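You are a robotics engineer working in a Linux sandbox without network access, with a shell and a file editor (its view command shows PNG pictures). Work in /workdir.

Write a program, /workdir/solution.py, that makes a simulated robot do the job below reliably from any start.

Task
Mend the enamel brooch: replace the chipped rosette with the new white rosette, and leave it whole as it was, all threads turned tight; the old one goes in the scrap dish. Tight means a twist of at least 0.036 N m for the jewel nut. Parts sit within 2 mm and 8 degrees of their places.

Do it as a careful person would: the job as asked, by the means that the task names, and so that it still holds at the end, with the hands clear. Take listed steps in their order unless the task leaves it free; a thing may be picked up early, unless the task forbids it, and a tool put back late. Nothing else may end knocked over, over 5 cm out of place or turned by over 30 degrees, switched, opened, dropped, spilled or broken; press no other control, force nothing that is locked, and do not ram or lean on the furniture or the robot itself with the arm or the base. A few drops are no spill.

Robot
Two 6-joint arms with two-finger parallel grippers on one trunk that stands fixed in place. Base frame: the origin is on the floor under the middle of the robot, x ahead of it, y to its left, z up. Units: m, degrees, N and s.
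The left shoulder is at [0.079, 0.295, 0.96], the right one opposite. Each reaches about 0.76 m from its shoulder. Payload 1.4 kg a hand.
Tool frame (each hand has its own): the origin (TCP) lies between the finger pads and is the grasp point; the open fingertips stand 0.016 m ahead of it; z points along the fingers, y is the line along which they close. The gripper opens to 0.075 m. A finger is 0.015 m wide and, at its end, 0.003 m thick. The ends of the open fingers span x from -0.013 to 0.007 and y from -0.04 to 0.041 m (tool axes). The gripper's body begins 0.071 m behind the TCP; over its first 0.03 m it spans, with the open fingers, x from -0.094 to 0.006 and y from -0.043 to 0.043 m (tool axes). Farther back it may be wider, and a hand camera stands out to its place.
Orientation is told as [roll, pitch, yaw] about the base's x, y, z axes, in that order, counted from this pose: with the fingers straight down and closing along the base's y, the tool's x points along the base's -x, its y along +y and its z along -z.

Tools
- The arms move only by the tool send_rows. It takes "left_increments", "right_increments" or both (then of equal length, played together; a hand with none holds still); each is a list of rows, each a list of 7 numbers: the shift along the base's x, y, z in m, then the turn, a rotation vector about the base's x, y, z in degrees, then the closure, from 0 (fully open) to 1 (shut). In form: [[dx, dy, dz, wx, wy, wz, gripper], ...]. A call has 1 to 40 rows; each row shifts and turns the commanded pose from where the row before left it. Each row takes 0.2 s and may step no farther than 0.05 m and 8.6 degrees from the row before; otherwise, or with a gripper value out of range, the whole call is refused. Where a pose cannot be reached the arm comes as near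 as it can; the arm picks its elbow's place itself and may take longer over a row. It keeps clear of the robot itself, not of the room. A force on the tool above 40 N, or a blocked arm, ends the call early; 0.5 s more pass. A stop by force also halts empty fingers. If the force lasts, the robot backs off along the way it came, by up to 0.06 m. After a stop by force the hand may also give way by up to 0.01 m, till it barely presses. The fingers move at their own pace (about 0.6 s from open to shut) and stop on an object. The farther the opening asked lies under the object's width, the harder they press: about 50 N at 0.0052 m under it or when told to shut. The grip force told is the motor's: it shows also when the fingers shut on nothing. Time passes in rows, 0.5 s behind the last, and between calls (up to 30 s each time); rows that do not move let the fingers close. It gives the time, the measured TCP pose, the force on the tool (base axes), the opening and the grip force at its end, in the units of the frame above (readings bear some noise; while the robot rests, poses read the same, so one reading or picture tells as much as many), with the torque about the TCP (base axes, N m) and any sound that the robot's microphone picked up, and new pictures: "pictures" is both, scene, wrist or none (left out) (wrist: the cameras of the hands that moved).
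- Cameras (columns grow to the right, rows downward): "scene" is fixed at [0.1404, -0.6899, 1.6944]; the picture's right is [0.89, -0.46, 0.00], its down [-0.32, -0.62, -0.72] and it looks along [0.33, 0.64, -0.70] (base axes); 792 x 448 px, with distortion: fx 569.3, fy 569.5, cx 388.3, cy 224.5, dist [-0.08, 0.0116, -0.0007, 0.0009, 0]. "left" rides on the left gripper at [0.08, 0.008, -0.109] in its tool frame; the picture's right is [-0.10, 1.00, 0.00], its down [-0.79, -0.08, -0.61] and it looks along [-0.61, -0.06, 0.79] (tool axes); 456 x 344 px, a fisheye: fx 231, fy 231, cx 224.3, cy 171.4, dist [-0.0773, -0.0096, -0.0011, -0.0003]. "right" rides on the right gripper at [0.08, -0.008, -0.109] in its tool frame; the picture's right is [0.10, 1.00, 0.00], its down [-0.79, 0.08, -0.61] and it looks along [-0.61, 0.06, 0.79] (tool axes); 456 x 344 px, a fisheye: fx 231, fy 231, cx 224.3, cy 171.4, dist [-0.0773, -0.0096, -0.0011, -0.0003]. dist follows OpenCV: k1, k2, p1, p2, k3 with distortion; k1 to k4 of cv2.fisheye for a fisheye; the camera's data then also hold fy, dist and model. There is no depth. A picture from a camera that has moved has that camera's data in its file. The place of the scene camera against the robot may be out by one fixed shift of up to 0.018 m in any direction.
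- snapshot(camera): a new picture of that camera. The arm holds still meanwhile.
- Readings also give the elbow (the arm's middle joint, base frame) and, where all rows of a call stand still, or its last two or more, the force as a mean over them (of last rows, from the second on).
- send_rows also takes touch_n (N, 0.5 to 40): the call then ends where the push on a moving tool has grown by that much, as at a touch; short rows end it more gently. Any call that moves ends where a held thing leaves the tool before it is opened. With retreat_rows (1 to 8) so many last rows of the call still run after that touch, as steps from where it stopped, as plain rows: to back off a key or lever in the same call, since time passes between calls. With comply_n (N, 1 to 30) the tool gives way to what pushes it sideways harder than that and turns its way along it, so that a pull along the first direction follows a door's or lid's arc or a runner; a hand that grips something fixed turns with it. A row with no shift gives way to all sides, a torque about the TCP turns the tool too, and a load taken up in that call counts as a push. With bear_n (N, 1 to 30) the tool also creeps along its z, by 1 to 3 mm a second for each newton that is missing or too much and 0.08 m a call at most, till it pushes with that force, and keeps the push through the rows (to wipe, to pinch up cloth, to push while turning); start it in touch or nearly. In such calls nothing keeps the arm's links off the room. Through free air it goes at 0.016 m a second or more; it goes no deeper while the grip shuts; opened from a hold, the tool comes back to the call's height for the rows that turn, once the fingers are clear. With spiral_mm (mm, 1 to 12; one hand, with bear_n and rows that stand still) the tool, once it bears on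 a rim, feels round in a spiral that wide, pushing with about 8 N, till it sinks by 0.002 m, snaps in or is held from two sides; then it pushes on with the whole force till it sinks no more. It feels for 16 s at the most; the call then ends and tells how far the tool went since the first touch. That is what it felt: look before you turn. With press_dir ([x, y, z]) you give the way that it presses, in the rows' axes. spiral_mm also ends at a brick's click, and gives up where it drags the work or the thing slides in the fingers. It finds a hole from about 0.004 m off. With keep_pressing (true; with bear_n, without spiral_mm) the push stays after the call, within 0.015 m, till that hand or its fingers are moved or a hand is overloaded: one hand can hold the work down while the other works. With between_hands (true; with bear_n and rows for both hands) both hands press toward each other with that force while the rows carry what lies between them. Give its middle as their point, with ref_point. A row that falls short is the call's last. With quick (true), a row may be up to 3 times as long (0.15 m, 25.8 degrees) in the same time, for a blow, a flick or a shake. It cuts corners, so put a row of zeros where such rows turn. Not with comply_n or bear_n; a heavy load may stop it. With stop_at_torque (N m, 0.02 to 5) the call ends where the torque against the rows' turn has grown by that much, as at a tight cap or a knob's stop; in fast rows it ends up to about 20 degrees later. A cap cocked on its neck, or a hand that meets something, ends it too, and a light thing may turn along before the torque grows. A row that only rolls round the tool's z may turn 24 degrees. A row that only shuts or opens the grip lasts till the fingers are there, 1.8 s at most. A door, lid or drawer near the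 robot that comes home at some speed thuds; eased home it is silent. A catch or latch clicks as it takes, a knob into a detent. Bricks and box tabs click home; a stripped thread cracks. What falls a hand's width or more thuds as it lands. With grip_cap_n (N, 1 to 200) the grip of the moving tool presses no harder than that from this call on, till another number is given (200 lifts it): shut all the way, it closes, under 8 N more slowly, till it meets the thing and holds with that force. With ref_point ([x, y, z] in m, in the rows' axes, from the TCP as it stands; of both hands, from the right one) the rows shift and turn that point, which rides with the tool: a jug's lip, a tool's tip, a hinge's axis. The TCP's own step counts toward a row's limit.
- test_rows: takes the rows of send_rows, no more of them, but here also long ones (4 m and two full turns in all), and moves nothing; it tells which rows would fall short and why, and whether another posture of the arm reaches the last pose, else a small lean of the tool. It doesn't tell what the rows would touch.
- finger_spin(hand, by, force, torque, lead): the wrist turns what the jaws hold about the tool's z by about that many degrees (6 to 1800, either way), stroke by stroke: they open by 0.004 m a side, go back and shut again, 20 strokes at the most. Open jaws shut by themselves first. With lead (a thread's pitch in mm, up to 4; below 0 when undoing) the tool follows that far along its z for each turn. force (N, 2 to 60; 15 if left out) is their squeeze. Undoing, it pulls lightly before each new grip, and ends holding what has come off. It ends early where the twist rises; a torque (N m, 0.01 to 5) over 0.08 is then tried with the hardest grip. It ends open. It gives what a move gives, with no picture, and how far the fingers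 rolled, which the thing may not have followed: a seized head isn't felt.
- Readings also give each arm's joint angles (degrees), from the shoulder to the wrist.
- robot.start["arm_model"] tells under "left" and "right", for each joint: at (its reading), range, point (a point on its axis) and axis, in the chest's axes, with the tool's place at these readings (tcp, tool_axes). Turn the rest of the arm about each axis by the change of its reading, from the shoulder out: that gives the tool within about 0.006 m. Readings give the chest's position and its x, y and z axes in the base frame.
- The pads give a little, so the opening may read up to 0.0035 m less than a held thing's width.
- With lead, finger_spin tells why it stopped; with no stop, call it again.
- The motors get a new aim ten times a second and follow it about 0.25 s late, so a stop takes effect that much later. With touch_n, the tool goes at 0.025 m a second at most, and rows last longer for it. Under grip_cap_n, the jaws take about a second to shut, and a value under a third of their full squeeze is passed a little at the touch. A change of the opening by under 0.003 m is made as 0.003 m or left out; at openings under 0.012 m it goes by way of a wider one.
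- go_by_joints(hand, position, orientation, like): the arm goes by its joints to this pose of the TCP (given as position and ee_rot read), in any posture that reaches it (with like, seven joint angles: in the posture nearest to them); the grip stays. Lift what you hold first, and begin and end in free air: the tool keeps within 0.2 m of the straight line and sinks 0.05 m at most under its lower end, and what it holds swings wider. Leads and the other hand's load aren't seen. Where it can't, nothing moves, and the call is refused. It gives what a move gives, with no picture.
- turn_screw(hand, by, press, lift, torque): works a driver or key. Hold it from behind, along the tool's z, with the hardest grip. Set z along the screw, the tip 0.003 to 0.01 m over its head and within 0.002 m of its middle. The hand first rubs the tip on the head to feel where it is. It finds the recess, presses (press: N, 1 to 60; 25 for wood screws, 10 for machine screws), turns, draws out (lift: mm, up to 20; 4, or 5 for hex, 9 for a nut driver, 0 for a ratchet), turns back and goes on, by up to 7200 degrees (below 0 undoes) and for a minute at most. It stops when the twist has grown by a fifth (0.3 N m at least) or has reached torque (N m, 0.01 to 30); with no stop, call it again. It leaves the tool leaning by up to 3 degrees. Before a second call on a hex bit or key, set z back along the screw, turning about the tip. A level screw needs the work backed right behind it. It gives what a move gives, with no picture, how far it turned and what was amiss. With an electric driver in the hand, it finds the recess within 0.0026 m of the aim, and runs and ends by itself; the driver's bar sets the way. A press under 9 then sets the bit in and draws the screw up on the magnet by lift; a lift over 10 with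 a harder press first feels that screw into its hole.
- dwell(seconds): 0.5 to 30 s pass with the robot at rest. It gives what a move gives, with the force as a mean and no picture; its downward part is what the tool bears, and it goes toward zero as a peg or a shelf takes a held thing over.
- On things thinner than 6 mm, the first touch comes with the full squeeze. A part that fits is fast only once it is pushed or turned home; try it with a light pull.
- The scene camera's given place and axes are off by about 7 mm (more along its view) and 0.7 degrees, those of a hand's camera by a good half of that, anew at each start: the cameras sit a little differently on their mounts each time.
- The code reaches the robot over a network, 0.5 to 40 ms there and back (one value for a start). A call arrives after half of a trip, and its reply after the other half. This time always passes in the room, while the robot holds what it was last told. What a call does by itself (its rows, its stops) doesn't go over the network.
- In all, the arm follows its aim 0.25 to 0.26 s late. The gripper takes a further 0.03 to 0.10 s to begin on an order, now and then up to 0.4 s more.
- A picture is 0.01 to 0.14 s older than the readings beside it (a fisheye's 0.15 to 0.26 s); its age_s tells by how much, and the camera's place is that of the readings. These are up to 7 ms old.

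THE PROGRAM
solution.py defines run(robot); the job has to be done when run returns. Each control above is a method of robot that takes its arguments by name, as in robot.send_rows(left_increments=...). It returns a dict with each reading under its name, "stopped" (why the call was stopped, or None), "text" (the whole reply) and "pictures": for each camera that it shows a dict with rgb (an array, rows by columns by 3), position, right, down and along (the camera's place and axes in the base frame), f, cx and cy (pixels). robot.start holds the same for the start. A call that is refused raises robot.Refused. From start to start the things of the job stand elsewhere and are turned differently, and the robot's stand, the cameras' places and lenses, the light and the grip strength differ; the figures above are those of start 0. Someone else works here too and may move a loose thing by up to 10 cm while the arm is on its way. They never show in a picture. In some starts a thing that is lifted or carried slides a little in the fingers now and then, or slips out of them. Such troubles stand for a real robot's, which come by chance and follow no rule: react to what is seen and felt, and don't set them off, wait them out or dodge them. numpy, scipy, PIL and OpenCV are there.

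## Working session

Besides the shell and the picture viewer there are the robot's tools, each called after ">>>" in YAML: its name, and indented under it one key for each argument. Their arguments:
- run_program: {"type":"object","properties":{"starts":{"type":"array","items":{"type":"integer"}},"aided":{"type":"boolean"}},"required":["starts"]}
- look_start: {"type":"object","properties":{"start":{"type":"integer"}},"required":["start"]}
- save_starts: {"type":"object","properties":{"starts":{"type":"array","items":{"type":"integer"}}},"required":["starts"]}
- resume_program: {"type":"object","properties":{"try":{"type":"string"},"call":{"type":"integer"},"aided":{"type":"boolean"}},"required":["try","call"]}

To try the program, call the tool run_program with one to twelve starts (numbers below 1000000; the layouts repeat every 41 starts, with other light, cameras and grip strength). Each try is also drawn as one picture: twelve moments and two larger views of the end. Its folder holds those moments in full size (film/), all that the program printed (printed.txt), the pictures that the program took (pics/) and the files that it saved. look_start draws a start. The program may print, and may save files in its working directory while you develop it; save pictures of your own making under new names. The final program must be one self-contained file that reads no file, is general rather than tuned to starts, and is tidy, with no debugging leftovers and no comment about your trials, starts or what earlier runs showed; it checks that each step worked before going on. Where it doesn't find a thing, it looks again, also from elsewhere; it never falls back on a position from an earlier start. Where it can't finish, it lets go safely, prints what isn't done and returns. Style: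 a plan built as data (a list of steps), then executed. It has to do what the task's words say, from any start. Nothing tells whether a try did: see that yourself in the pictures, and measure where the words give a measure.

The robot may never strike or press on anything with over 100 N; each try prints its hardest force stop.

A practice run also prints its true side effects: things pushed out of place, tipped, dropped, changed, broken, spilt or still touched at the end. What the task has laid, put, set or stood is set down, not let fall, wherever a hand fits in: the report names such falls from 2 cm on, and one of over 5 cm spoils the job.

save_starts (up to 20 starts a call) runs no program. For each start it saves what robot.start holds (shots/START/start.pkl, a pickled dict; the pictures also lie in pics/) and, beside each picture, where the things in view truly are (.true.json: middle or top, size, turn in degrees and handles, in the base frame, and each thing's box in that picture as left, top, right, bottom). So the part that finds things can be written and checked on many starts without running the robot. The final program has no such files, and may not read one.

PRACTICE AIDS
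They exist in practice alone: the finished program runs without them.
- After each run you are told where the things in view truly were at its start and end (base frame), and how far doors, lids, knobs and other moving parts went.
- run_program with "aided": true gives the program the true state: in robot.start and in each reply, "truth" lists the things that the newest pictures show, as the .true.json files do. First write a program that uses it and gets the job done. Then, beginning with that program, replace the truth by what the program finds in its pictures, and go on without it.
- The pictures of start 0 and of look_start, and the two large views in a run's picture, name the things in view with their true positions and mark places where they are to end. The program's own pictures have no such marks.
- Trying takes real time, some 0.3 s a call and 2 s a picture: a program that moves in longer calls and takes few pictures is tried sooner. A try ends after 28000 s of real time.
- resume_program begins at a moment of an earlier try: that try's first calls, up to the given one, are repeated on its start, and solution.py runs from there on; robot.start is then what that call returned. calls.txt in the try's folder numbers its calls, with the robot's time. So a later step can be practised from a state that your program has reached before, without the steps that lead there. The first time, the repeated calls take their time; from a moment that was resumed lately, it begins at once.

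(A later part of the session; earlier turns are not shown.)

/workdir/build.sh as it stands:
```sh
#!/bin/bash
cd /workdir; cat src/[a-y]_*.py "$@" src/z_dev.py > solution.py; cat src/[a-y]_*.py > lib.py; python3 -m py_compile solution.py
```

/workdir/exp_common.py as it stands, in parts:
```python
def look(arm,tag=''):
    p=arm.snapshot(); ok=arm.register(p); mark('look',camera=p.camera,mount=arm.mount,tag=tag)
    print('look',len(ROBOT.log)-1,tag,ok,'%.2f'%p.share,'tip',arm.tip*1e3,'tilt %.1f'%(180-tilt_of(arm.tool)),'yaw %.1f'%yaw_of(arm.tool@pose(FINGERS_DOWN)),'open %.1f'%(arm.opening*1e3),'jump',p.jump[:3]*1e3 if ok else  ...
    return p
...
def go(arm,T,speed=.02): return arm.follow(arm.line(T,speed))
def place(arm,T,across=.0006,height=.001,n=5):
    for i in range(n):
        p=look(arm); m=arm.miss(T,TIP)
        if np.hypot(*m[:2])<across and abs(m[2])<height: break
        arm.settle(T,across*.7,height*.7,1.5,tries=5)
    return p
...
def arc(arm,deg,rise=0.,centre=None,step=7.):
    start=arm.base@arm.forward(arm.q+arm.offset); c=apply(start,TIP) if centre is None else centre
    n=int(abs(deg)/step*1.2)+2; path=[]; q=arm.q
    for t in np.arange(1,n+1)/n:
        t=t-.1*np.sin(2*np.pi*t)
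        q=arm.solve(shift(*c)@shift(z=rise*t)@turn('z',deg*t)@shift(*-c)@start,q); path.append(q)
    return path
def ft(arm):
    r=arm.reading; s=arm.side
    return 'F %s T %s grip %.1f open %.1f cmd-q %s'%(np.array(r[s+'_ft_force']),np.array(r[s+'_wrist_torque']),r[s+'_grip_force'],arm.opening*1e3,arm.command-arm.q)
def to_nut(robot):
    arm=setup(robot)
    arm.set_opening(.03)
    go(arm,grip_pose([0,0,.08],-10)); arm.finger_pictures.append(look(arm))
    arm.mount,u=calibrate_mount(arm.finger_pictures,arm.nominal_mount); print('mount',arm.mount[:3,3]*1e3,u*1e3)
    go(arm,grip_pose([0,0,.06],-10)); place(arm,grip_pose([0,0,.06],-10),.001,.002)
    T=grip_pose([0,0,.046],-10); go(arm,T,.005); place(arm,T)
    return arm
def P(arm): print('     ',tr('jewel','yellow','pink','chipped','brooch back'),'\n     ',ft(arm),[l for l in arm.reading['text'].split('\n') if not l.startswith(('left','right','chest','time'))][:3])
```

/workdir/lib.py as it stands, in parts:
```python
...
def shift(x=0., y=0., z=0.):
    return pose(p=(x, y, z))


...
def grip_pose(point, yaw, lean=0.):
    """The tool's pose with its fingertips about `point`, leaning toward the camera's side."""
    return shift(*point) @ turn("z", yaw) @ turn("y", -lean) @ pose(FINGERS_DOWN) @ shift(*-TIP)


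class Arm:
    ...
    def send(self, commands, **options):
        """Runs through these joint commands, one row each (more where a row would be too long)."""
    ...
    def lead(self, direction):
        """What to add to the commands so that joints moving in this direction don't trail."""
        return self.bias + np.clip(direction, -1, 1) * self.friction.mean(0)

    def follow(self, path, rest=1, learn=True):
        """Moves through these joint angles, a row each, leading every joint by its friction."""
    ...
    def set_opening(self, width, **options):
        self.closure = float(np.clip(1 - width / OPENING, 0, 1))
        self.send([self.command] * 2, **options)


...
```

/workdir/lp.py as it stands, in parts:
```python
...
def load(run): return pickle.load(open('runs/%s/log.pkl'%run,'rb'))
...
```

>>> resume_program:
  try: "011_start2"
  call: 25
  aided: true

```text
start 2: the program ran to its end; ended at 69 s after 36 calls; force stops 0; side effects: fl jewel is still touched; picture: runs/013_start2/film.png
truly, at the start (base frame, m): new white rosette middle [0.368, 0.125, 0.77], turned -80.0 degrees; pink rosette middle [0.408, 0.03, 0.794], turned -90.0 degrees; yellow rosette middle [0.408, 0.03, 0.8], turned -90.0 degrees; jewel nut middle [0.408, 0.03, 0.809], turned -90.0 degrees; chipped rosette middle [0.408, 0.03, 0.789], turned -90.0 degrees; scrap dish top [0.428, -0.13, 0.763], turned 180.0 degrees; brooch back middle [0.397, 0.03, 0.791], turned -90.0 degrees; scrap dish middle [0.428, -0.13, 0.768], turned -90.0 degrees; brooch board middle [0.408, 0.03, 0.766], turned -90.0 degrees; orange earring card middle [0.58, 0.25, 0.753], turned -85.0 degrees; brooch leaflet middle [0.652, -0.02, 0.883], turned -90.0 degrees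; padded mailer middle [0.63, -0.32, 0.757], turned -88.0 degrees; purple earring card middle [0.665, 0.245, 0.753], turned -94.0 degrees
truly, at the end (base frame, m): new white rosette middle [0.368, 0.125, 0.77], turned -80.0 degrees; pink rosette middle [0.408, 0.03, 0.794], turned -97.0 degrees; yellow rosette middle [0.408, 0.03, 0.8], turned -100.0 degrees; jewel nut middle [0.408, 0.03, 0.809], turned -127.0 degrees; chipped rosette middle [0.408, 0.03, 0.789], turned -94.0 degrees; scrap dish top [0.428, -0.13, 0.763], turned 180.0 degrees; brooch back middle [0.397, 0.03, 0.792], turned -92.0 degrees; brooch board middle [0.408, 0.03, 0.766], turned -90.0 degrees; scrap dish middle [0.428, -0.13, 0.768], turned -90.0 degrees; brooch leaflet middle [0.652, -0.02, 0.883], turned -90.0 degrees; orange earring card middle [0.58, 0.25, 0.753], turned -85.0 degrees; purple earring card middle [0.665, 0.245, 0.753], turned -94.0 degrees; scarf middle [0.464, -0.544, 0.773], its own corners [[0.435, -0.571, 0.755], [0.385, -0.63, 0.797], [0.397, -0.458, 0.75], [0.499, -0.441, 0.75]], 23% lying open; green earring card middle [0.75, 0.25, 0.753], turned -88.0 degrees; padded mailer middle [0.63, -0.32, 0.757], turned -88.0 degrees; thank you card middle [0.65, 0.375, 0.75], turned -94.0 degrees
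96.0 t1 | chipped [ 0  0 30] y-94.0 t1 | brooch [-11   1  33] y-92.0 t1 
      F [ 5.1 -4.1  1.2] T [ 0.03 -0.01  0.09] grip 15.0 open 13.0 cmd-q [ 0.5  -1.32  0.97 -0.82 -0.11 -1.19] []
[5.12, -3.85, 0.83]
look 51  True 0.89 tip [-0.46  0.93 46.27] tilt 1.2 yaw -79.0 open 13.1 jump [ 0.32 -0.11  0.17]
      jewel [ 0  0 50] y-123.0 t1 | yellow [ 0  0 41] y-98.0 t1 | pink [ 0  0 35] y-96.0 t1 | chipped [ 0  0 30] y-94.0 t1 | brooch [-11   1  33] y-92.0 t1 
      F [ 4.8 -3.1  1.7] T [0.06 0.   0.08] grip 15.7 open 13.1 cmd-q [ 0.45 -1.77  1.75 -1.55 -0.13 -1.01] []
[3.95, -3.25, 1.35]
look 53  True 0.60 tip [-0.42  0.54 46.32] tilt 1.2 yaw -89.1 open 13.0 jump [ 0.56 -0.61 -0.07]
      jewel [ 0  0 50] y-123.0 t1 | yellow [ 0  0 41] y-98.0 t1 | pink [ 0  0 35] y-96.0 t1 | chipped [ 0  0 30] y-94.0 t1 | brooch [-11   0  33] y-91.0 t1 
      F [ 3.8 -3.4  1. ] T [-0.04 -0.02  0.06] grip 14.4 open 13.0 cmd-q [ 0.41 -1.49  1.25 -1.15  0.49 -0.7 ] []
[3.38, -3.02, 0.53]
look 55  False 0.41 tip [ 0.48  0.08 46.4 ] tilt 1.1 yaw -99.0 open 12.6 jump 
      jewel [ 1  0 50] y-123.0 t1 | yellow [ 0  0 41] y-98.0 t1 | pink [ 0  0 36] y-96.0 t1 | chipped [ 0  0 30] y-94.0 t1 | brooch [-11   0  33] y-92.0 t1 
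      F [ 4.1 -3.7  0.4] T [-0.03 -0.05  0.05] grip 12.5 open 12.6 cmd-q [ 0.43 -1.54  1.38 -1.31  0.68 -0.84] []
[3.4, -3.13, 0.52]
look 57  False 0.32 tip [ 0.23 -0.12 46.12] tilt 1.0 yaw -108.7 open 12.6 jump 
      jewel [ 1  0 50] y-125.0 t1 | yellow [ 0  0 41] y-99.0 t1 | pink [ 0  0 36] y-97.0 t1 | chipped [ 0  0 30] y-94.0 t1 | brooch [-11   0  33] y-92.0 t1 
      F [ 2.3 -3.4  0.4] T [-0.03  0.    0.09] grip 12.8 open 12.6 cmd-q [ 0.29 -1.41  1.02 -0.97  0.48 -1.23] []
[4.02, -3.33, 0.61]
look 59  True 0.67 tip [ 0.46  0.72 46.08] tilt 1.5 yaw -118.5 open 13.1 jump [ 0.35  0.   -0.11]
      jewel [ 0  0 50] y-126.0 t1 | yellow [ 0  0 41] y-100.0 t1 | pink [ 0  0 35] y-97.0 t1 | chipped [ 0  0 30] y-94.0 t1 | brooch [-11   0  33] y-92.0 t1 
      F [ 4.4 -3.   1.2] T [-0.03  0.07  0.11] grip 15.5 open 13.1 cmd-q [ 0.39 -1.25  0.75 -0.77  0.52 -0.99] []
[3.71, -3.09, 0.58]
look 61  True 0.76 tip [ 1.19  1.04 45.93] tilt 1.5 yaw -128.4 open 13.1 jump [ 0.09 -0.87 -0.  ]
      jewel [ 0  0 50] y-127.0 t1 | yellow [ 0  0 41] y-100.0 t1 | pink [ 0  0 35] y-97.0 t1 | chipped [ 0  0 30] y-94.0 t1 | brooch [-11   0  33] y-92.0 t1 
      F [ 4.3 -3.8  1.2] T [0.   0.04 0.07] grip 14.9 open 13.1 cmd-q [ 0.42 -1.19  0.63 -0.59  0.52 -0.91] []
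real 98 cpu 2 calls 62
```

```bash
cd /workdir; sed -n '/live/,$p' runs/013_start2/printed.txt | grep -v '^\[' | cut -c1-170 | head -60
```

```text
---- live from here
look 25  True 0.72 tip [-0.51  0.33 46.44] tilt 0.7 yaw 48.8 open 13.0 jump [-1.25  0.71 -0.41]
      jewel [ 0 -1 50] y-31.0 t1 | yellow [ 0 -1 41] y-88.0 t1 | pink [ 0 -1 35] y-88.0 t1 | chipped [ 0 -1 30] y-89.0 t1 | brooch [-11  -1  32] y-89.0 t1 
      F [ 1.3 -0.7  1.2] T [-0.01 -0.02 -0.02] grip 15.0 open 13.0 cmd-q [ 0.02  0.02 -0.05  0.14 -0.17  0.4 ] []
look 27  True 0.76 tip [-0.69  1.16 46.44] tilt 0.9 yaw 39.0 open 13.0 jump [-0.17 -0.6  -0.23]
      jewel [ 0  0 50] y-41.0 t0 | yellow [ 0  0 41] y-90.0 t0 | pink [ 0  0 35] y-91.0 t0 | chipped [ 0  0 30] y-91.0 t0 | brooch [-12   0  32] y-91.0 t0 
      F [-4.2  3.5  0.4] T [ 0.01 -0.06  0.05] grip 14.4 open 13.0 cmd-q [ 0.4   1.48 -1.42  1.   -0.6  -0.61] []
look 29  True 0.87 tip [-0.43  0.95 46.4 ] tilt 0.9 yaw 29.1 open 13.0 jump [-0.04 -0.58  0.01]
      jewel [ 0  0 50] y-51.0 t0 | yellow [ 0  0 41] y-92.0 t0 | pink [ 0  0 35] y-92.0 t0 | chipped [ 0  0 30] y-91.0 t0 | brooch [-11   0  32] y-91.0 t0 
      F [-4.8  4.6  0. ] T [ 0.04 -0.02  0.03] grip 15.0 open 13.0 cmd-q [ 0.48  1.1  -0.58  0.62 -0.78 -0.71] []
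look 31  True 0.93 tip [-0.54  0.86 46.42] tilt 1.0 yaw 19.2 open 13.0 jump [-0.05 -0.63  0.07]
      jewel [ 0  0 50] y-60.0 t1 | yellow [ 0  0 41] y-92.0 t1 | pink [ 0  0 36] y-92.0 t1 | chipped [ 0  0 30] y-92.0 t1 | brooch [-11   1  32] y-91.0 t1 
      F [-3.6  3.  -0.2] T [ 0.04 -0.02  0.05] grip 14.3 open 13.0 cmd-q [ 0.44  1.55 -1.37  1.23 -0.92 -0.82] []
look 33  True 0.92 tip [-1.1   0.66 46.48] tilt 1.1 yaw 8.9 open 12.6 jump [-0.1  -0.59  0.16]
      jewel [ 0  0 50] y-65.0 t1 | yellow [ 0  0 41] y-92.0 t1 | pink [ 0  0 36] y-92.0 t1 | chipped [ 0  0 30] y-92.0 t1 | brooch [-11   1  32] y-91.0 t1 
      F [-4.6  2.8  0. ] T [ 0.   -0.07  0.03] grip 12.7 open 12.6 cmd-q [ 0.43  1.33 -1.01  0.9  -0.75 -0.41] []
look 35  True 0.92 tip [-0.94  0.74 46.55] tilt 1.3 yaw -1.2 open 12.6 jump [-0.03 -0.3   0.19]
      jewel [ 0  1 50] y-71.0 t1 | yellow [ 0  0 41] y-93.0 t1 | pink [ 0  0 36] y-92.0 t1 | chipped [ 0  0 30] y-92.0 t1 | brooch [-11   1  33] y-92.0 t1 
      F [-6.2  4.6  0.2] T [-0.01 -0.06  0.03] grip 12.7 open 12.6 cmd-q [ 0.54  1.22 -0.8   0.84 -0.69 -0.57] []
look 37  True 0.90 tip [-0.93  0.89 46.58] tilt 1.3 yaw -11.3 open 12.6 jump [-0.31  0.04  0.27]
      jewel [ 0  1 50] y-81.0 t1 | yellow [ 0  0 41] y-94.0 t1 | pink [ 0  0 36] y-93.0 t1 | chipped [ 0  0 30] y-92.0 t1 | brooch [-11   1  33] y-92.0 t1 
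      F [-5.5  3.6  0.2] T [-0.01 -0.03  0.06] grip 12.2 open 12.6 cmd-q [ 0.43  1.33 -0.97  0.89 -0.89 -0.67] []
look 39  True 0.88 tip [-0.88  0.98 46.57] tilt 1.2 yaw -21.1 open 12.6 jump [-0.22  0.18  0.2 ]
      jewel [ 0  1 50] y-89.0 t1 | yellow [ 0  0 41] y-94.0 t1 | pink [ 0  0 36] y-93.0 t1 | chipped [ 0  0 30] y-92.0 t1 | brooch [-11   1  33] y-92.0 t1 
      F [-6.1  4.1 -0.8] T [-0.02 -0.06  0.04] grip 12.4 open 12.6 cmd-q [ 0.5   0.89 -0.23  0.31 -0.8  -0.9 ] []
look 41  True 0.87 tip [-1.07  1.09 46.56] tilt 1.2 yaw -30.9 open 12.5 jump [-0.13  0.27  0.17]
      jewel [ 0  1 50] y-98.0 t1 | yellow [ 0  0 41] y-95.0 t1 | pink [ 0  0 36] y-94.0 t1 | chipped [ 0  0 30] y-93.0 t1 | brooch [-11   1  33] y-92.0 t1 
      F [-5.4  4.3  0.9] T [-0.05 -0.08  0.05] grip 12.3 open 12.5 cmd-q [ 0.45  1.33 -1.01  0.91 -0.58 -0.96] []
look 43  True 0.94 tip [-1.07  1.22 46.63] tilt 1.2 yaw -40.5 open 12.5 jump [0.13 0.22 0.05]
      jewel [ 0  1 50] y-107.0 t1 | yellow [ 0  0 41] y-96.0 t1 | pink [ 0  0 36] y-94.0 t1 | chipped [ 0  0 30] y-93.0 t1 | brooch [-11   1  33] y-92.0 t1 
      F [-4.8  4.8  0.3] T [-0.01 -0.1   0.12] grip 12.0 open 12.5 cmd-q [ 0.49  1.18 -0.74  0.74 -0.33 -0.97] []
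look 45  True 0.94 tip [-0.92  1.66 46.54] tilt 1.2 yaw -50.3 open 12.6 jump [0.4  0.28 0.23]
      jewel [ 0  1 50] y-115.0 t1 | yellow [ 0  0 41] y-97.0 t1 | pink [ 0  0 36] y-95.0 t1 | chipped [ 0  0 30] y-93.0 t1 | brooch [-11   1  33] y-92.0 t1 
      F [ 5.  -3.9  1.4] T [-0.02 -0.04  0.11] grip 12.8 open 12.6 cmd-q [ 0.53 -0.79  0.76  0.82 -0.03 -0.95] []
look 47  True 0.95 tip [-0.87  1.6  46.44] tilt 1.1 yaw -59.7 open 12.6 jump [0.96 0.05 0.4 ]
      jewel [ 0  1 50] y-121.0 t1 | yellow [ 0  0 41] y-98.0 t1 | pink [ 0  0 36] y-95.0 t1 | chipped [ 0  0 30] y-94.0 t1 | brooch [-11   1  33] y-92.0 t1 
      F [ 6.  -4.2  0.8] T [-0.02  0.    0.11] grip 12.9 open 12.6 cmd-q [ 0.47 -1.11  0.66 -0.41  0.15 -1.29] []
look 49  True 0.98 tip [-0.55  1.32 46.39] tilt 1.1 yaw -69.3 open 13.0 jump [ 0.85 -0.22  0.18]
      jewel [ 0  0 50] y-122.0 t1 | yellow [ 0  0 41] y-98.0 t1 | pink [ 0  0 35] y-96.0 t1 | chipped [ 0  0 30] y-94.0 t1 | brooch [-11   1  33] y-92.0 t1 
      F [ 5.1 -4.1  1.2] T [ 0.03 -0.01  0.09] grip 15.0 open 13.0 cmd-q [ 0.5  -1.32  0.97 -0.82 -0.11 -1.19] []
look 51  True 0.89 tip [-0.46  0.93 46.27] tilt 1.2 yaw -79.0 open 13.1 jump [ 0.32 -0.11  0.17]
      jewel [ 0  0 50] y-123.0 t1 | yellow [ 0  0 41] y-98.0 t1 | pink [ 0  0 35] y-96.0 t1 | chipped [ 0  0 30] y-94.0 t1 | brooch [-11   1  33] y-92.0 t1 
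      F [ 4.8 -3.1  1.7] T [0.06 0.   0.08] grip 15.7 open 13.1 cmd-q [ 0.45 -1.77  1.75 -1.55 -0.13 -1.01] []
look 53  True 0.60 tip [-0.42  0.54 46.32] tilt 1.2 yaw -89.1 open 13.0 jump [ 0.56 -0.61 -0.07]
      jewel [ 0  0 50] y-123.0 t1 | yellow [ 0  0 41] y-98.0 t1 | pink [ 0  0 35] y-96.0 t1 | chipped [ 0  0 30] y-94.0 t1 | brooch [-11   0  33] y-91.0 t1 
      F [ 3.8 -3.4  1. ] T [-0.04 -0.02  0.06] grip 14.4 open 13.0 cmd-q [ 0.41 -1.49  1.25 -1.15  0.49 -0.7 ] []
look 55  False 0.41 tip [ 0.48  0.08 46.4 ] tilt 1.1 yaw -99.0 open 12.6 jump 
      jewel [ 1  0 50] y-123.0 t1 | yellow [ 0  0 41] y-98.0 t1 | pink [ 0  0 36] y-96.0 t1 | chipped [ 0  0 30] y-94.0 t1 | brooch [-11   0  33] y-92.0 t1 
      F [ 4.1 -3.7  0.4] T [-0.03 -0.05  0.05] grip 12.5 open 12.6 cmd-q [ 0.43 -1.54  1.38 -1.31  0.68 -0.84] []
look 57  False 0.32 tip [ 0.23 -0.12 46.12] tilt 1.0 yaw -108.7 open 12.6 jump 
      jewel [ 1  0 50] y-125.0 t1 | yellow [ 0  0 41] y-99.0 t1 | pink [ 0  0 36] y-97.0 t1 | chipped [ 0  0 30] y-94.0 t1 | brooch [-11   0  33] y-92.0 t1 
      F [ 2.3 -3.4  0.4] T [-0.03  0.    0.09] grip 12.8 open 12.6 cmd-q [ 0.29 -1.41  1.02 -0.97  0.48 -1.23] []
look 59  True 0.67 tip [ 0.46  0.72 46.08] tilt 1.5 yaw -118.5 open 13.1 jump [ 0.35  0.   -0.11]
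      jewel [ 0  0 50] y-126.0 t1 | yellow [ 0  0 41] y-100.0 t1 | pink [ 0  0 35] y-97.0 t1 | chipped [ 0  0 30] y-94.0 t1 | brooch [-11   0  33] y-92.0 t1 
      F [ 4.4 -3.   1.2] T [-0.03  0.07  0.11] grip 15.5 open 13.1 cmd-q [ 0.39 -1.25  0.75 -0.77  0.52 -0.99] []
look 61  True 0.76 tip [ 1.19  1.04 45.93] tilt 1.5 yaw -128.4 open 13.1 jump [ 0.09 -0.87 -0.  ]
      jewel [ 0  0 50] y-127.0 t1 | yellow [ 0  0 41] y-100.0 t1 | pink [ 0  0 35] y-97.0 t1 | chipped [ 0  0 30] y-94.0 t1 | brooch [-11   0  33] y-92.0 t1 
      F [ 4.3 -3.8  1.2] T [0.   0.04 0.07] grip 14.9 open 13.1 cmd-q [ 0.42 -1.19  0.63 -0.59  0.52 -0.91] []
real 98 cpu 2 calls 62
```

```bash
cd /workdir; cat > body.py <<'E'
RESUME=('011_start2',25)
def run(robot):
    arm=to_nut(robot)
    arm.set_opening(0,grip_cap_n=15); arm.set_opening(0); look(arm); P(arm)
    arm.follow(arc(arm,30),learn=False); look(arm); P(arm)
    arm.follow(arc(arm,30),learn=False); look(arm); P(arm)
    for force in (4,6,8,11,15,20,28,40,55):
        arm.set_opening(.03)
        go(arm,shift(z=.015)@arm.tool); go(arm,grip_pose([0,0,.06],50)); 
        T=grip_pose([0,0,.046],50); go(arm,T,.005); place(arm,T,.001)
        arm.set_opening(0,grip_cap_n=force); arm.set_opening(0); print('FORCE',force)
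        for i in range(3):
            path=arc(arm,-35,step=6); arm.send([q+arm.lead((q-p)/.08) for p,q in zip([arm.q]+path,path)]+[path[-1]+arm.lead((path[-1]-path[-2])/.08)]*2,pictures='wrist')
            P(arm)
E
./build.sh exp_common.py body.py
```

```text
(no output)
```

>>> resume_program:
  try: "011_start2"
  call: 25
  aided: true

```text
start 2: the program ran to its end; ended at 243 s after 134 calls; force stops 0; side effects: fl jewel is still touched; picture: runs/014_start2/film.png
truly, at the start (base frame, m): new white rosette middle [0.368, 0.125, 0.77], turned -80.0 degrees; pink rosette middle [0.408, 0.03, 0.794], turned -90.0 degrees; yellow rosette middle [0.408, 0.03, 0.8], turned -90.0 degrees; jewel nut middle [0.408, 0.03, 0.809], turned -90.0 degrees; chipped rosette middle [0.408, 0.03, 0.789], turned -90.0 degrees; scrap dish top [0.428, -0.13, 0.763], turned 180.0 degrees; brooch back middle [0.397, 0.03, 0.791], turned -90.0 degrees; scrap dish middle [0.428, -0.13, 0.768], turned -90.0 degrees; brooch board middle [0.408, 0.03, 0.766], turned -90.0 degrees; orange earring card middle [0.58, 0.25, 0.753], turned -85.0 degrees; brooch leaflet middle [0.652, -0.02, 0.883], turned -90.0 degrees; padded mailer middle [0.63, -0.32, 0.757], turned -88.0 degrees; purple earring card middle [0.665, 0.245, 0.753], turned -94.0 degrees
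truly, at the end (base frame, m): new white rosette middle [0.368, 0.125, 0.77], turned -80.0 degrees; pink rosette middle [0.408, 0.03, 0.796], turned -101.0 degrees; yellow rosette middle [0.408, 0.03, 0.802], turned -105.0 degrees; jewel nut middle [0.408, 0.03, 0.811], turned 174.0 degrees; chipped rosette middle [0.408, 0.03, 0.791], turned -97.0 degrees; scrap dish top [0.428, -0.13, 0.763], turned 180.0 degrees; brooch back middle [0.397, 0.03, 0.793], turned -92.0 degrees; brooch board middle [0.408, 0.03, 0.766], turned -90.0 degrees; scrap dish middle [0.428, -0.13, 0.768], turned -90.0 degrees; brooch leaflet middle [0.652, -0.02, 0.883], turned -90.0 degrees; orange earring card middle [0.58, 0.25, 0.753], turned -85.0 degrees; purple earring card middle [0.665, 0.245, 0.753], turned -94.0 degrees; scarf middle [0.464, -0.544, 0.773], its own corners [[0.435, -0.571, 0.755], [0.385, -0.63, 0.797], [0.397, -0.458, 0.75], [0.499, -0.441, 0.75]], 23% lying open; green earring card middle [0.75, 0.25, 0.753], turned -88.0 degrees; padded mailer middle [0.63, -0.32, 0.757], turned -88.0 degrees; thank you card middle [0.65, 0.375, 0.75], turned -94.0 degrees
ipped [ 0  0 33] y-95.0 t1 | brooch [-12   0  36] y-92.0 t1 
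      F [-6.3  5.2 -1.2] T [-0.05 -0.03  0.04] grip 25.3 open 12.5 cmd-q [ 0.32  1.28 -1.82  1.14 -0.03 -0.79] []
      jewel [-1  1 53] y-165.0 t2 | yellow [-1  0 44] y-101.0 t2 | pink [ 0  0 39] y-98.0 t2 | chipped [ 0  0 33] y-96.0 t2 | brooch [-12   1  36] y-92.0 t2 
      F [ 3.  -2.6 -1.3] T [0.01 0.   0.07] grip 24.8 open 12.3 cmd-q [ 0.39 -1.44 -0.07  0.06 -0.24 -0.9 ] []
look 138  True 0.78 tip [-0.42 -2.18 45.48] tilt 0.5 yaw 49.5 open 30.2 jump [0.46 0.02 0.19]
look 142  True 0.73 tip [ 0.59  0.44 46.17] tilt 0.3 yaw 50.1 open 30.2 jump [-0.87 -0.33 -0.42]
FORCE 40
      jewel [ 0  0 52] y-167.0 t0 | yellow [ 0  0 43] y-102.0 t0 | pink [ 0  0 38] y-99.0 t0 | chipped [ 0  0 32] y-96.0 t0 | brooch [-11   0  35] y-92.0 t0 
      F [-5.4  4.   0. ] T [-0.04 -0.04  0.17] grip 38.1 open 12.8 cmd-q [ 0.44  1.24 -1.63  1.09 -0.   -1.93] []
      jewel [-1  0 52] y-168.0 t1 | yellow [ 0  0 43] y-103.0 t1 | pink [ 0  0 38] y-100.0 t1 | chipped [ 0  0 32] y-97.0 t1 | brooch [-12   1  35] y-92.0 t1 
      F [-4.5  2.8 -0.8] T [0.04 0.01 0.25] grip 31.0 open 12.5 cmd-q [ 0.37  1.36 -2.    1.72  0.04 -2.08] []
      jewel [ 0  0 52] y-168.0 t0 | yellow [ 0  0 43] y-102.0 t0 | pink [ 0  0 37] y-99.0 t0 | chipped [ 0  0 32] y-96.0 t0 | brooch [-11   1  34] y-92.0 t0 
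      F [ 5.8 -3.2 -1.3] T [0.02 0.03 0.05] grip 30.4 open 12.3 cmd-q [ 0.34 -1.69  0.53 -0.36  0.06 -0.93] []
look 152  True 0.73 tip [-1.51 -0.78 45.53] tilt 0.5 yaw 49.4 open 30.2 jump [ 0.61 -0.04  0.25]
look 154  True 0.77 tip [ 0.18 -0.23 45.83] tilt 0.9 yaw 49.7 open 30.2 jump [-0.17 -0.38 -0.34]
FORCE 55
      jewel [ 1  0 51] y-180.0 t1 | yellow [ 0  0 42] y-104.0 t1 | pink [ 0  0 37] y-101.0 t1 | chipped [ 0  0 31] y-97.0 t1 | brooch [-11   1  34] y-93.0 t1 
      F [-6.   3.5 -0.1] T [-0.03 -0.03  0.38] grip 55.8 open 12.2 cmd-q [ 0.57  0.8  -0.95  0.51 -0.13 -2.83] []
      jewel [ 0  0 52] y177.0 t0 | yellow [ 0  0 43] y-104.0 t0 | pink [ 0  0 37] y-100.0 t0 | chipped [ 0  0 32] y-96.0 t0 | brooch [-11   0  34] y-92.0 t0 
      F [-6.2  4.2  0.2] T [ 0.   -0.02  0.06] grip 56.0 open 12.3 cmd-q [ 0.37  1.   -1.43  1.29 -0.07 -0.96] []
      jewel [ 0  0 52] y174.0 t1 | yellow [ 0  0 43] y-105.0 t1 | pink [ 0  0 37] y-101.0 t1 | chipped [ 0  0 32] y-97.0 t1 | brooch [-11   0  34] y-92.0 t1 
      F [ 4.4 -3.3  0. ] T [ 0.06 -0.01  0.26] grip 56.0 open 12.6 cmd-q [ 0.44 -1.58  0.41 -0.33 -0.08 -2.07] []
real 284 cpu 3 calls 160
```

```bash
cd /workdir; sed -n '/live/,$p' runs/014_start2/printed.txt | grep -v '^look' | sed 's/cmd-q.*\] \[/[/' | paste - - | cut -c1-260 | head -50
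```

```text
---- live from here	      jewel [ 0 -1 50] y-31.0 t1 | yellow [ 0 -1 41] y-88.0 t1 | pink [ 0 -1 35] y-88.0 t1 | chipped [ 0 -1 30] y-89.0 t1 | brooch [-11  -1  32] y-89.0 t1 
      F [ 1.3 -0.7  1.2] T [-0.01 -0.02 -0.02] grip 15.0 open 13.0 []	FORCE 4
      jewel [ 0  0 50] y-63.0 t0 | yellow [ 0  0 41] y-91.0 t0 | pink [ 0  0 35] y-91.0 t0 | chipped [ 0  0 30] y-91.0 t0 | brooch [-11   1  32] y-91.0 t0 	      F [-4.6  2.7 -0.3] T [-0.02  0.03  0.07] grip 5.8 open 13.3 []
      jewel [ 0  0 50] y-84.0 t1 | yellow [ 0  0 41] y-92.0 t1 | pink [ 0  0 35] y-92.0 t1 | chipped [ 0  0 30] y-92.0 t1 | brooch [-11   0  32] y-92.0 t1 	      F [-3.   2.7  0.4] T [-0.01  0.02  0.1 ] grip 4.2 open 13.0 []
      jewel [ 0  0 50] y-99.0 t0 | yellow [ 0  0 41] y-93.0 t0 | pink [ 0  0 35] y-92.0 t0 | chipped [ 0  0 30] y-92.0 t0 | brooch [-11   0  32] y-92.0 t0 	      F [ 5.2 -4.3  1.4] T [0.04 0.01 0.06] grip 5.3 open 13.6 []
FORCE 6	      jewel [ 0  0 50] y-98.0 t0 | yellow [ 0  0 41] y-92.0 t0 | pink [ 0  0 35] y-91.0 t0 | chipped [ 0  0 30] y-91.0 t0 | brooch [-12   0  32] y-91.0 t0 
      F [-5.9  3.4 -0.3] T [-0.03 -0.01  0.02] grip 4.4 open 12.8 []	      jewel [-1  0 50] y-99.0 t1 | yellow [ 0  0 41] y-93.0 t1 | pink [ 0  0 36] y-92.0 t1 | chipped [ 0  0 30] y-92.0 t1 | brooch [-11   0  32] y-91.0 t1 
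      F [-5.   4.3  0.3] T [-0.01 -0.01  0.04] grip 7.3 open 13.3 []	      jewel [ 0  0 50] y-100.0 t0 | yellow [ 0  0 41] y-93.0 t0 | pink [ 0  0 35] y-93.0 t0 | chipped [ 0  0 30] y-92.0 t0 | brooch [-11   0  32] y-92.0 t0 
      F [ 5.9 -3.7  0.3] T [-0.02 -0.03  0.09] grip 8.3 open 13.4 []	FORCE 8
      jewel [ 0  0 50] y-99.0 t0 | yellow [ 0  0 41] y-93.0 t0 | pink [ 0  0 36] y-92.0 t0 | chipped [ 0  0 30] y-92.0 t0 | brooch [-11   0  33] y-91.0 t0 	      F [-4.3  3.   0.5] T [-0.04  0.    0.03] grip 7.1 open 12.6 []
      jewel [ 0  0 50] y-100.0 t0 | yellow [ 0  0 41] y-94.0 t0 | pink [ 0  0 36] y-93.0 t0 | chipped [ 0  0 30] y-93.0 t0 | brooch [-11   1  33] y-92.0 t0 	      F [-4.6  3.2  0.1] T [ 0.01 -0.04  0.01] grip 10.3 open 13.1 []
      jewel [ 0  0 50] y-101.0 t0 | yellow [ 0  0 41] y-94.0 t0 | pink [ 0  0 35] y-93.0 t0 | chipped [ 0  0 30] y-93.0 t0 | brooch [-11   0  33] y-92.0 t1 	      F [ 1.8 -1.6 -0.8] T [ 0.06 -0.01  0.07] grip 11.0 open 13.3 []
FORCE 11	      jewel [-1  0 51] y-101.0 t2 | yellow [-1  0 42] y-93.0 t2 | pink [-1  0 36] y-92.0 t2 | chipped [-1  0 31] y-91.0 t2 | brooch [-12   0  33] y-90.0 t2 
      F [-5.2  3.8  0.2] T [-0.04 -0.04  0.01] grip 9.1 open 12.6 []	      jewel [ 0  1 51] y-103.0 t1 | yellow [ 0  1 42] y-95.0 t1 | pink [ 0  0 37] y-94.0 t1 | chipped [ 0  0 31] y-93.0 t1 | brooch [-11   1  33] y-92.0 t1 
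      F [-5.5  3.9  0.1] T [-0.04 -0.01  0.08] grip 11.5 open 13.1 []	      jewel [ 0  1 51] y-104.0 t1 | yellow [ 0  1 42] y-95.0 t1 | pink [ 0  0 36] y-94.0 t1 | chipped [ 0  0 31] y-93.0 t1 | brooch [-11   1  33] y-92.0 t1 
      F [ 5.  -3.7 -0.1] T [0.04 0.   0.1 ] grip 12.4 open 13.1 []	FORCE 15
      jewel [ 0  0 50] y-110.0 t0 | yellow [ 0  0 41] y-96.0 t0 | pink [ 0  0 36] y-94.0 t0 | chipped [ 0  0 30] y-93.0 t0 | brooch [-11   1  33] y-92.0 t0 	      F [-4.3  2.7  0.6] T [0.02 0.05 0.07] grip 16.9 open 13.0 []
      jewel [-1  0 51] y-111.0 t2 | yellow [-1  0 42] y-96.0 t2 | pink [ 0  0 37] y-95.0 t2 | chipped [ 0  0 31] y-94.0 t2 | brooch [-12   0  33] y-92.0 t2 	      F [-3.1  2.   0.8] T [0.04 0.01 0.1 ] grip 17.7 open 13.1 []
      jewel [ 0  0 51] y-112.0 t1 | yellow [ 0  0 42] y-97.0 t1 | pink [ 0  0 36] y-95.0 t1 | chipped [ 0  0 31] y-94.0 t1 | brooch [-11   0  33] y-92.0 t1 	      F [ 4.8 -3.4  1.3] T [0.05 0.02 0.08] grip 15.3 open 12.8 []
FORCE 20	      jewel [ 0  0 52] y-114.0 t0 | yellow [ 0  0 43] y-97.0 t0 | pink [ 0  0 37] y-95.0 t0 | chipped [ 0  0 32] y-94.0 t0 | brooch [-11   0  34] y-92.0 t0 
      F [-5.3  3.  -0.7] T [-0.02 -0.01  0.12] grip 20.0 open 13.0 []	      jewel [-1  0 54] y-116.0 t2 | yellow [-1  0 45] y-98.0 t2 | pink [-1  0 39] y-96.0 t2 | chipped [ 0  0 34] y-94.0 t2 | brooch [-12   0  36] y-92.0 t2 
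      F [-4.8  3.  -1. ] T [-0.02  0.01  0.14] grip 19.7 open 13.0 []	      jewel [ 0  0 51] y-117.0 t1 | yellow [ 0  0 42] y-99.0 t1 | pink [ 0  0 36] y-96.0 t1 | chipped [ 0  0 31] y-95.0 t1 | brooch [-11   0  33] y-92.0 t1 
      F [ 2.8 -1.9 -1.6] T [0.03 0.   0.12] grip 17.0 open 12.5 []	FORCE 28
      jewel [ 0  0 53] y-136.0 t0 | yellow [ 0  0 44] y-99.0 t0 | pink [ 0  0 39] y-97.0 t0 | chipped [ 0  0 33] y-95.0 t0 | brooch [-11   0  36] y-92.0 t0 	      F [-4.5  2.2 -0.7] T [-0.02  0.01  0.09] grip 25.3 open 12.5 []
      jewel [-1  0 54] y-136.0 t1 | yellow [ 0  0 44] y-99.0 t1 | pink [ 0  0 39] y-97.0 t1 | chipped [ 0  0 33] y-95.0 t1 | brooch [-12   0  36] y-92.0 t1 	      F [-6.3  5.2 -1.2] T [-0.05 -0.03  0.04] grip 25.3 open 12.5 []
      jewel [-1  1 53] y-165.0 t2 | yellow [-1  0 44] y-101.0 t2 | pink [ 0  0 39] y-98.0 t2 | chipped [ 0  0 33] y-96.0 t2 | brooch [-12   1  36] y-92.0 t2 	      F [ 3.  -2.6 -1.3] T [0.01 0.   0.07] grip 24.8 open 12.3 []
FORCE 40	      jewel [ 0  0 52] y-167.0 t0 | yellow [ 0  0 43] y-102.0 t0 | pink [ 0  0 38] y-99.0 t0 | chipped [ 0  0 32] y-96.0 t0 | brooch [-11   0  35] y-92.0 t0 
      F [-5.4  4.   0. ] T [-0.04 -0.04  0.17] grip 38.1 open 12.8 []	      jewel [-1  0 52] y-168.0 t1 | yellow [ 0  0 43] y-103.0 t1 | pink [ 0  0 38] y-100.0 t1 | chipped [ 0  0 32] y-97.0 t1 | brooch [-12   1  35] y-92.0 t1 
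      F [-4.5  2.8 -0.8] T [0.04 0.01 0.25] grip 31.0 open 12.5 []	      jewel [ 0  0 52] y-168.0 t0 | yellow [ 0  0 43] y-102.0 t0 | pink [ 0  0 37] y-99.0 t0 | chipped [ 0  0 32] y-96.0 t0 | brooch [-11   1  34] y-92.0 t0 
      F [ 5.8 -3.2 -1.3] T [0.02 0.03 0.05] grip 30.4 open 12.3 []	FORCE 55
      jewel [ 1  0 51] y-180.0 t1 | yellow [ 0  0 42] y-104.0 t1 | pink [ 0  0 37] y-101.0 t1 | chipped [ 0  0 31] y-97.0 t1 | brooch [-11   1  34] y-93.0 t1 	      F [-6.   3.5 -0.1] T [-0.03 -0.03  0.38] grip 55.8 open 12.2 []
      jewel [ 0  0 52] y177.0 t0 | yellow [ 0  0 43] y-104.0 t0 | pink [ 0  0 37] y-100.0 t0 | chipped [ 0  0 32] y-96.0 t0 | brooch [-11   0  34] y-92.0 t0 	      F [-6.2  4.2  0.2] T [ 0.   -0.02  0.06] grip 56.0 open 12.3 []
      jewel [ 0  0 52] y174.0 t1 | yellow [ 0  0 43] y-105.0 t1 | pink [ 0  0 37] y-101.0 t1 | chipped [ 0  0 32] y-97.0 t1 | brooch [-11   0  34] y-92.0 t1 	      F [ 4.4 -3.3  0. ] T [ 0.06 -0.01  0.26] grip 56.0 open 12.6 []
real 284 cpu 3 calls 160	
```

```bash
cd /workdir; cat > src/z_dev.py <<'E'


# ---- development only
import pickle as _pickle, time as _time, traceback as _tb, os as _os
class Logged:
    def __init__(s, robot):
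        s._r = robot; s.Refused = robot.Refused; s.old = []
        if globals().get('RESUME'):
            s.old = _pickle.load(open('/workdir/runs/%s/log.pkl' % RESUME[0], 'rb'))[:RESUME[1] + 1]
        s.start = s.old[0][2] if s.old else robot.start
        s.log = [('start', None, s.start)]; s.last = s.start
    def __getattr__(s, name):
        def f(**k):
            if len(s.log) < len(s.old):
                n, kk, o = s.old[len(s.log)]
                assert n == name, ('replay differs', len(s.log), n, name)
                if kk != k: print('REPLAY ARGS DIFFER', len(s.log))
                s.log.append((n, kk, o)); s.last = o
                if len(s.log) == len(s.old): print('---- live from here')
                if isinstance(o, str): raise s.Refused(o)
                return o
            try: o = getattr(s._r, name)(**k)
            except s.Refused as e:
                s.log.append((name, k, str(e))); print('REFUSED', e); raise
            s.log.append((name, k, o)); s.last = o
            return o
        return f
NOTES = []
class Until(Exception): pass
def until(n):
    if len(ROBOT.log) - 1 >= n: raise Until
def mark(*a, **k): NOTES.append((len(ROBOT.log) - 1, a, k))
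def truth(name):
    for _, _, o in ROBOT.log[::-1]:
        for t in o.get('truth', []) if isinstance(o, dict) else []:
            if t['name'] == name and 'centre' in t: return t
def tr(*names):
    o = [o for _, _, o in ROBOT.log if isinstance(o, dict) and o.get('truth')]
    if not o: return ''
    b = np.array([t for t in ROBOT.start['truth'] if t['name'] == 'brooch board'][0]['centre']) - [0, 0, .007]
    return ' | '.join('%s %s y%d t%s' % (t['name'].split()[0], np.round((t['centre'] - b) * 1e3).astype(int), t.get('yaw'), t.get('tilt'))
                      for n in names for t in o[-1]['truth'] if t['name'].startswith(n) and 'centre' in t)
_run = run
def run(robot):
    global ROBOT
    ROBOT = Logged(robot); t = _time.time()
    np.set_printoptions(precision=2, suppress=True, linewidth=200)
    try: _run(ROBOT)
    finally:
        _pickle.dump(ROBOT.log, open('log.pkl', 'wb')); _pickle.dump(NOTES, open('notes.pkl', 'wb'))
        print('real', round(_time.time() - t), 'cpu', round(_time.process_time()), 'calls', len(ROBOT.log))
E
cat >> exp_common.py <<'E'
def unscrewed(robot,n):
    arm=to_nut(robot)
    arm.set_opening(0,grip_cap_n=15); arm.set_opening(0); look(arm)
    arm.follow(arc(arm,30),learn=False); look(arm)
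    arm.follow(arc(arm,30),learn=False); look(arm)
    for i in range(8):
        arm.set_opening(.03); look(arm)
        go(arm,shift(z=.015)@arm.tool); go(arm,grip_pose([0,0,.06],-120)); place(arm,grip_pose([0,0,.06],-120),.001,.002)
        T=grip_pose([0,0,.046],-120); go(arm,T,.005); place(arm,T,.001)
        arm.set_opening(0,grip_cap_n=15); arm.set_opening(0); look(arm,'gripped')
        arm.follow(arc(arm,180,.0003),learn=False); look(arm,'turned')
    for i in range(n):
        h=.0465+i*.00025
        arm.set_opening(.03)
        go(arm,shift(z=.015)@arm.tool); go(arm,grip_pose([0,0,.06],-120)); 
        T=grip_pose([0,0,h],-120); go(arm,T,.005); place(arm,T,.001)
        arm.set_opening(0,grip_cap_n=15); arm.set_opening(0)
        arm.follow(arc(arm,180,.0000),learn=False); look(arm,'turned')
    return arm
def P(arm): print('     ',tr('jewel','yellow','pink','chipped','new','brooch back'),'\n     ',ft(arm),[l for l in arm.reading['text'].split('\n') if not l.startswith(('left','right','chest','time'))][:3])
E
cat > body.py <<'E'
RESUME=('012_start2',226)
def run(robot):
    arm=unscrewed(robot,4); P(arm)
    T0=arm.tool
    go(arm,shift(z=.004)@arm.tool,.002); look(arm,'pull'); P(arm)
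    go(arm,shift(z=-.002)@T0,.002); look(arm,'back'); P(arm)
    arm.set_opening(.03); look(arm); P(arm)
    go(arm,shift(z=.015)@arm.tool); go(arm,grip_pose([0,0,.06],-120)); 
    T=grip_pose([0,0,.049],-120); go(arm,T,.005); place(arm,T,.001)
    arm.set_opening(0,grip_cap_n=15); arm.set_opening(0); look(arm,'gripped'); P(arm)
    for i in range(6):
        arm.follow(arc(arm,30,.0000),learn=False); look(arm,'turned'); P(arm)
    go(arm,shift(z=.02)@arm.tool,.005); look(arm,'nut up'); P(arm)
    def put(x,y,z,yaw,w):
        go(arm,grip_pose([x,y,.08],yaw)); go(arm,grip_pose([x,y,z+.01],yaw)); look(arm,'above'); P(arm)
        go(arm,grip_pose([x,y,z-.002],yaw),.003); look(arm,'down'); P(arm)
        arm.set_opening(w); go(arm,shift(z=.03)@arm.tool,.01); look(arm,'left it'); P(arm)
        go(arm,grip_pose([x,y,.08],yaw))
    put(-.06,-.06,.002,-10,.03)
    for name,w,z,spot in (('yellow',.045,.040,(.05,.095,.010)),('pink',.06,.0345,(-.04,.17,.010)),('chipped',.075,.0285,(.02,-.16,.007))):
        print('=====',name)
        arm.set_opening(w); go(arm,grip_pose([0,0,.065],0)); look(arm,'over '+name); P(arm)
        T=grip_pose([0,0,z],0); go(arm,T,.005); place(arm,T,.0006,.0007); P(arm)
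        arm.set_opening(0,grip_cap_n=15); arm.set_opening(0); look(arm,'gripped '+name); P(arm)
        for i in range(3):
            go(arm,grip_pose([0,0,z+.009*(i+1)],0),.003); look(arm,'lift'); P(arm)
        go(arm,grip_pose([0,0,.08],0))
        put(*spot,0 if name!='chipped' else -90,w)
    arm.set_opening(.075)
    for yaw in (0,-60,-120,60):
        go(arm,grip_pose([0,0,.06],yaw)); look(arm,'post')
    go(arm,grip_pose([0,0,.06],0)); go(arm,grip_pose([0,0,.035],0)); look(arm,'post')
    go(arm,grip_pose([0,0,.07],0)); print('END',len(ROBOT.log)-1)
E
./build.sh exp_common.py body.py
```

```text
(no output)
```

>>> resume_program:
  try: "012_start2"
  call: 226
  aided: true

```text
start 2: the program crashed; ended at 546 s after 136 calls; force stops 0; side effects: fl back was pushed out of place; picture: runs/015_start2/film.png
truly, at the start (base frame, m): new white rosette middle [0.368, 0.125, 0.77], turned -80.0 degrees; pink rosette middle [0.408, 0.03, 0.794], turned -90.0 degrees; yellow rosette middle [0.408, 0.03, 0.8], turned -90.0 degrees; jewel nut middle [0.408, 0.03, 0.809], turned -90.0 degrees; chipped rosette middle [0.408, 0.03, 0.789], turned -90.0 degrees; scrap dish top [0.428, -0.13, 0.763], turned 180.0 degrees; brooch back middle [0.397, 0.03, 0.791], turned -90.0 degrees; scrap dish middle [0.428, -0.13, 0.768], turned -90.0 degrees; brooch board middle [0.408, 0.03, 0.766], turned -90.0 degrees; orange earring card middle [0.58, 0.25, 0.753], turned -85.0 degrees; brooch leaflet middle [0.652, -0.02, 0.883], turned -90.0 degrees; padded mailer middle [0.63, -0.32, 0.757], turned -88.0 degrees; purple earring card middle [0.665, 0.245, 0.753], turned -94.0 degrees
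truly, at the end (base frame, m): new white rosette middle [0.368, 0.125, 0.77], turned -80.0 degrees; pink rosette middle [0.444, 0.122, 0.785], turned -89.0 degrees; yellow rosette middle [0.442, 0.122, 0.79], turned -61.0 degrees; jewel nut middle [0.437, 0.122, 0.802], turned -75.0 degrees; chipped rosette middle [0.447, 0.122, 0.78], turned -90.0 degrees; scrap dish top [0.428, -0.13, 0.763], turned 180.0 degrees; brooch board middle [0.408, 0.03, 0.766], turned -90.0 degrees; brooch back middle [0.436, 0.122, 0.778], turned -90.0 degrees; scrap dish middle [0.428, -0.13, 0.768], turned -90.0 degrees; brooch leaflet middle [0.652, -0.02, 0.883], turned -90.0 degrees; orange earring card middle [0.58, 0.25, 0.753], turned -85.0 degrees; purple earring card middle [0.665, 0.245, 0.753], turned -94.0 degrees; scarf middle [0.464, -0.544, 0.773], its own corners [[0.435, -0.571, 0.755], [0.385, -0.63, 0.797], [0.397, -0.458, 0.75], [0.499, -0.441, 0.75]], 23% lying open; green earring card middle [0.75, 0.25, 0.753], turned -88.0 degrees; padded mailer middle [0.63, -0.32, 0.757], turned -88.0 degrees; thank you card middle [0.65, 0.375, 0.75], turned -94.0 degrees
truly, parts that move: label printer power button slides from 0 (shut) to 2 (open) mm: -0 at the start, -0 to -0 on the way, -0 at the end
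wel [29 92 43] y-75 t25 | yellow [34 92 31] y-61 t25 | pink [36 92 26] y-89 t25 | chipped [39 92 21] y-90 t25 | new [-40  95  11] y-80 t0 | brooch [28 92 19] y-90 t25 
      F [ 1.  -0.7 -0.5] T [0.02 0.03 0.  ] grip 0.0 open 0.0 cmd-q [ 0.13 -0.67  0.62 -0.58  0.14 -0.14] []
look 359 lift True 0.73 tip [ 0.04  2.75 44.48] tilt 0.5 yaw 0.3 open 0.0 jump [-0.34 -0.21 -0.75]
      jewel [29 92 43] y-75 t25 | yellow [34 92 31] y-61 t25 | pink [36 92 26] y-89 t25 | chipped [39 92 21] y-90 t25 | new [-40  95  11] y-80 t0 | brooch [28 92 19] y-90 t25 
      F [-0.8  1.3 -0.1] T [-0.01  0.   -0.02] grip 0.1 open 0.0 cmd-q [ 0.17 -0.48  0.23 -0.6   0.1  -0.08] []
look 361 lift True 0.73 tip [ 0.94  2.04 52.91] tilt 0.2 yaw 0.3 open 0.0 jump [-0.12  0.02 -0.5 ]
      jewel [29 92 43] y-75 t25 | yellow [34 92 31] y-61 t25 | pink [36 92 26] y-89 t25 | chipped [39 92 21] y-90 t25 | new [-40  95  11] y-80 t0 | brooch [28 92 19] y-90 t25 
      F [ 0.6 -0.4 -0.1] T [-0.02  0.02 -0.02] grip 0.1 open 0.0 cmd-q [ 0.14 -0.44  0.15 -0.2   0.08 -0.09] []
real 164 cpu 7 calls 363
Traceback (most recent call last):
  File "solution.py", line 797, in run
    try: _run(ROBOT)
         ~~~~^^^^^^^
  File "solution.py", line 744, in run
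    put(*spot,0 if name!='chipped' else -90,w)
    ~~~^^^^^^^^^^^^^^^^^^^^^^^^^^^^^^^^^^^^^^^
  File "solution.py", line 731, in put
    go(arm,grip_pose([x,y,.08],yaw)); go(arm,grip_pose([x,y,z+.01],yaw)); look(arm,'above'); P(arm)
    ~~^^^^^^^^^^^^^^^^^^^^^^^^^^^^^^
  File "solution.py", line 669, in go
    def go(arm,T,speed=.02): return arm.follow(arm.line(T,speed))
                                    ~~~~~~~~~~^^^^^^^^^^^^^^^^^^^
  File "solution.py", line 580, in follow
    steps = np.diff(np.vstack([start, path]), axis=0)
                    ~~~~~~~~~^^^^^^^^^^^^^^^
ValueError: all the input array dimensions except for the concatenation axis must match exactly, but along dimension 1, the array at index 0 has size 6 and the array at index 1 has size 1
```

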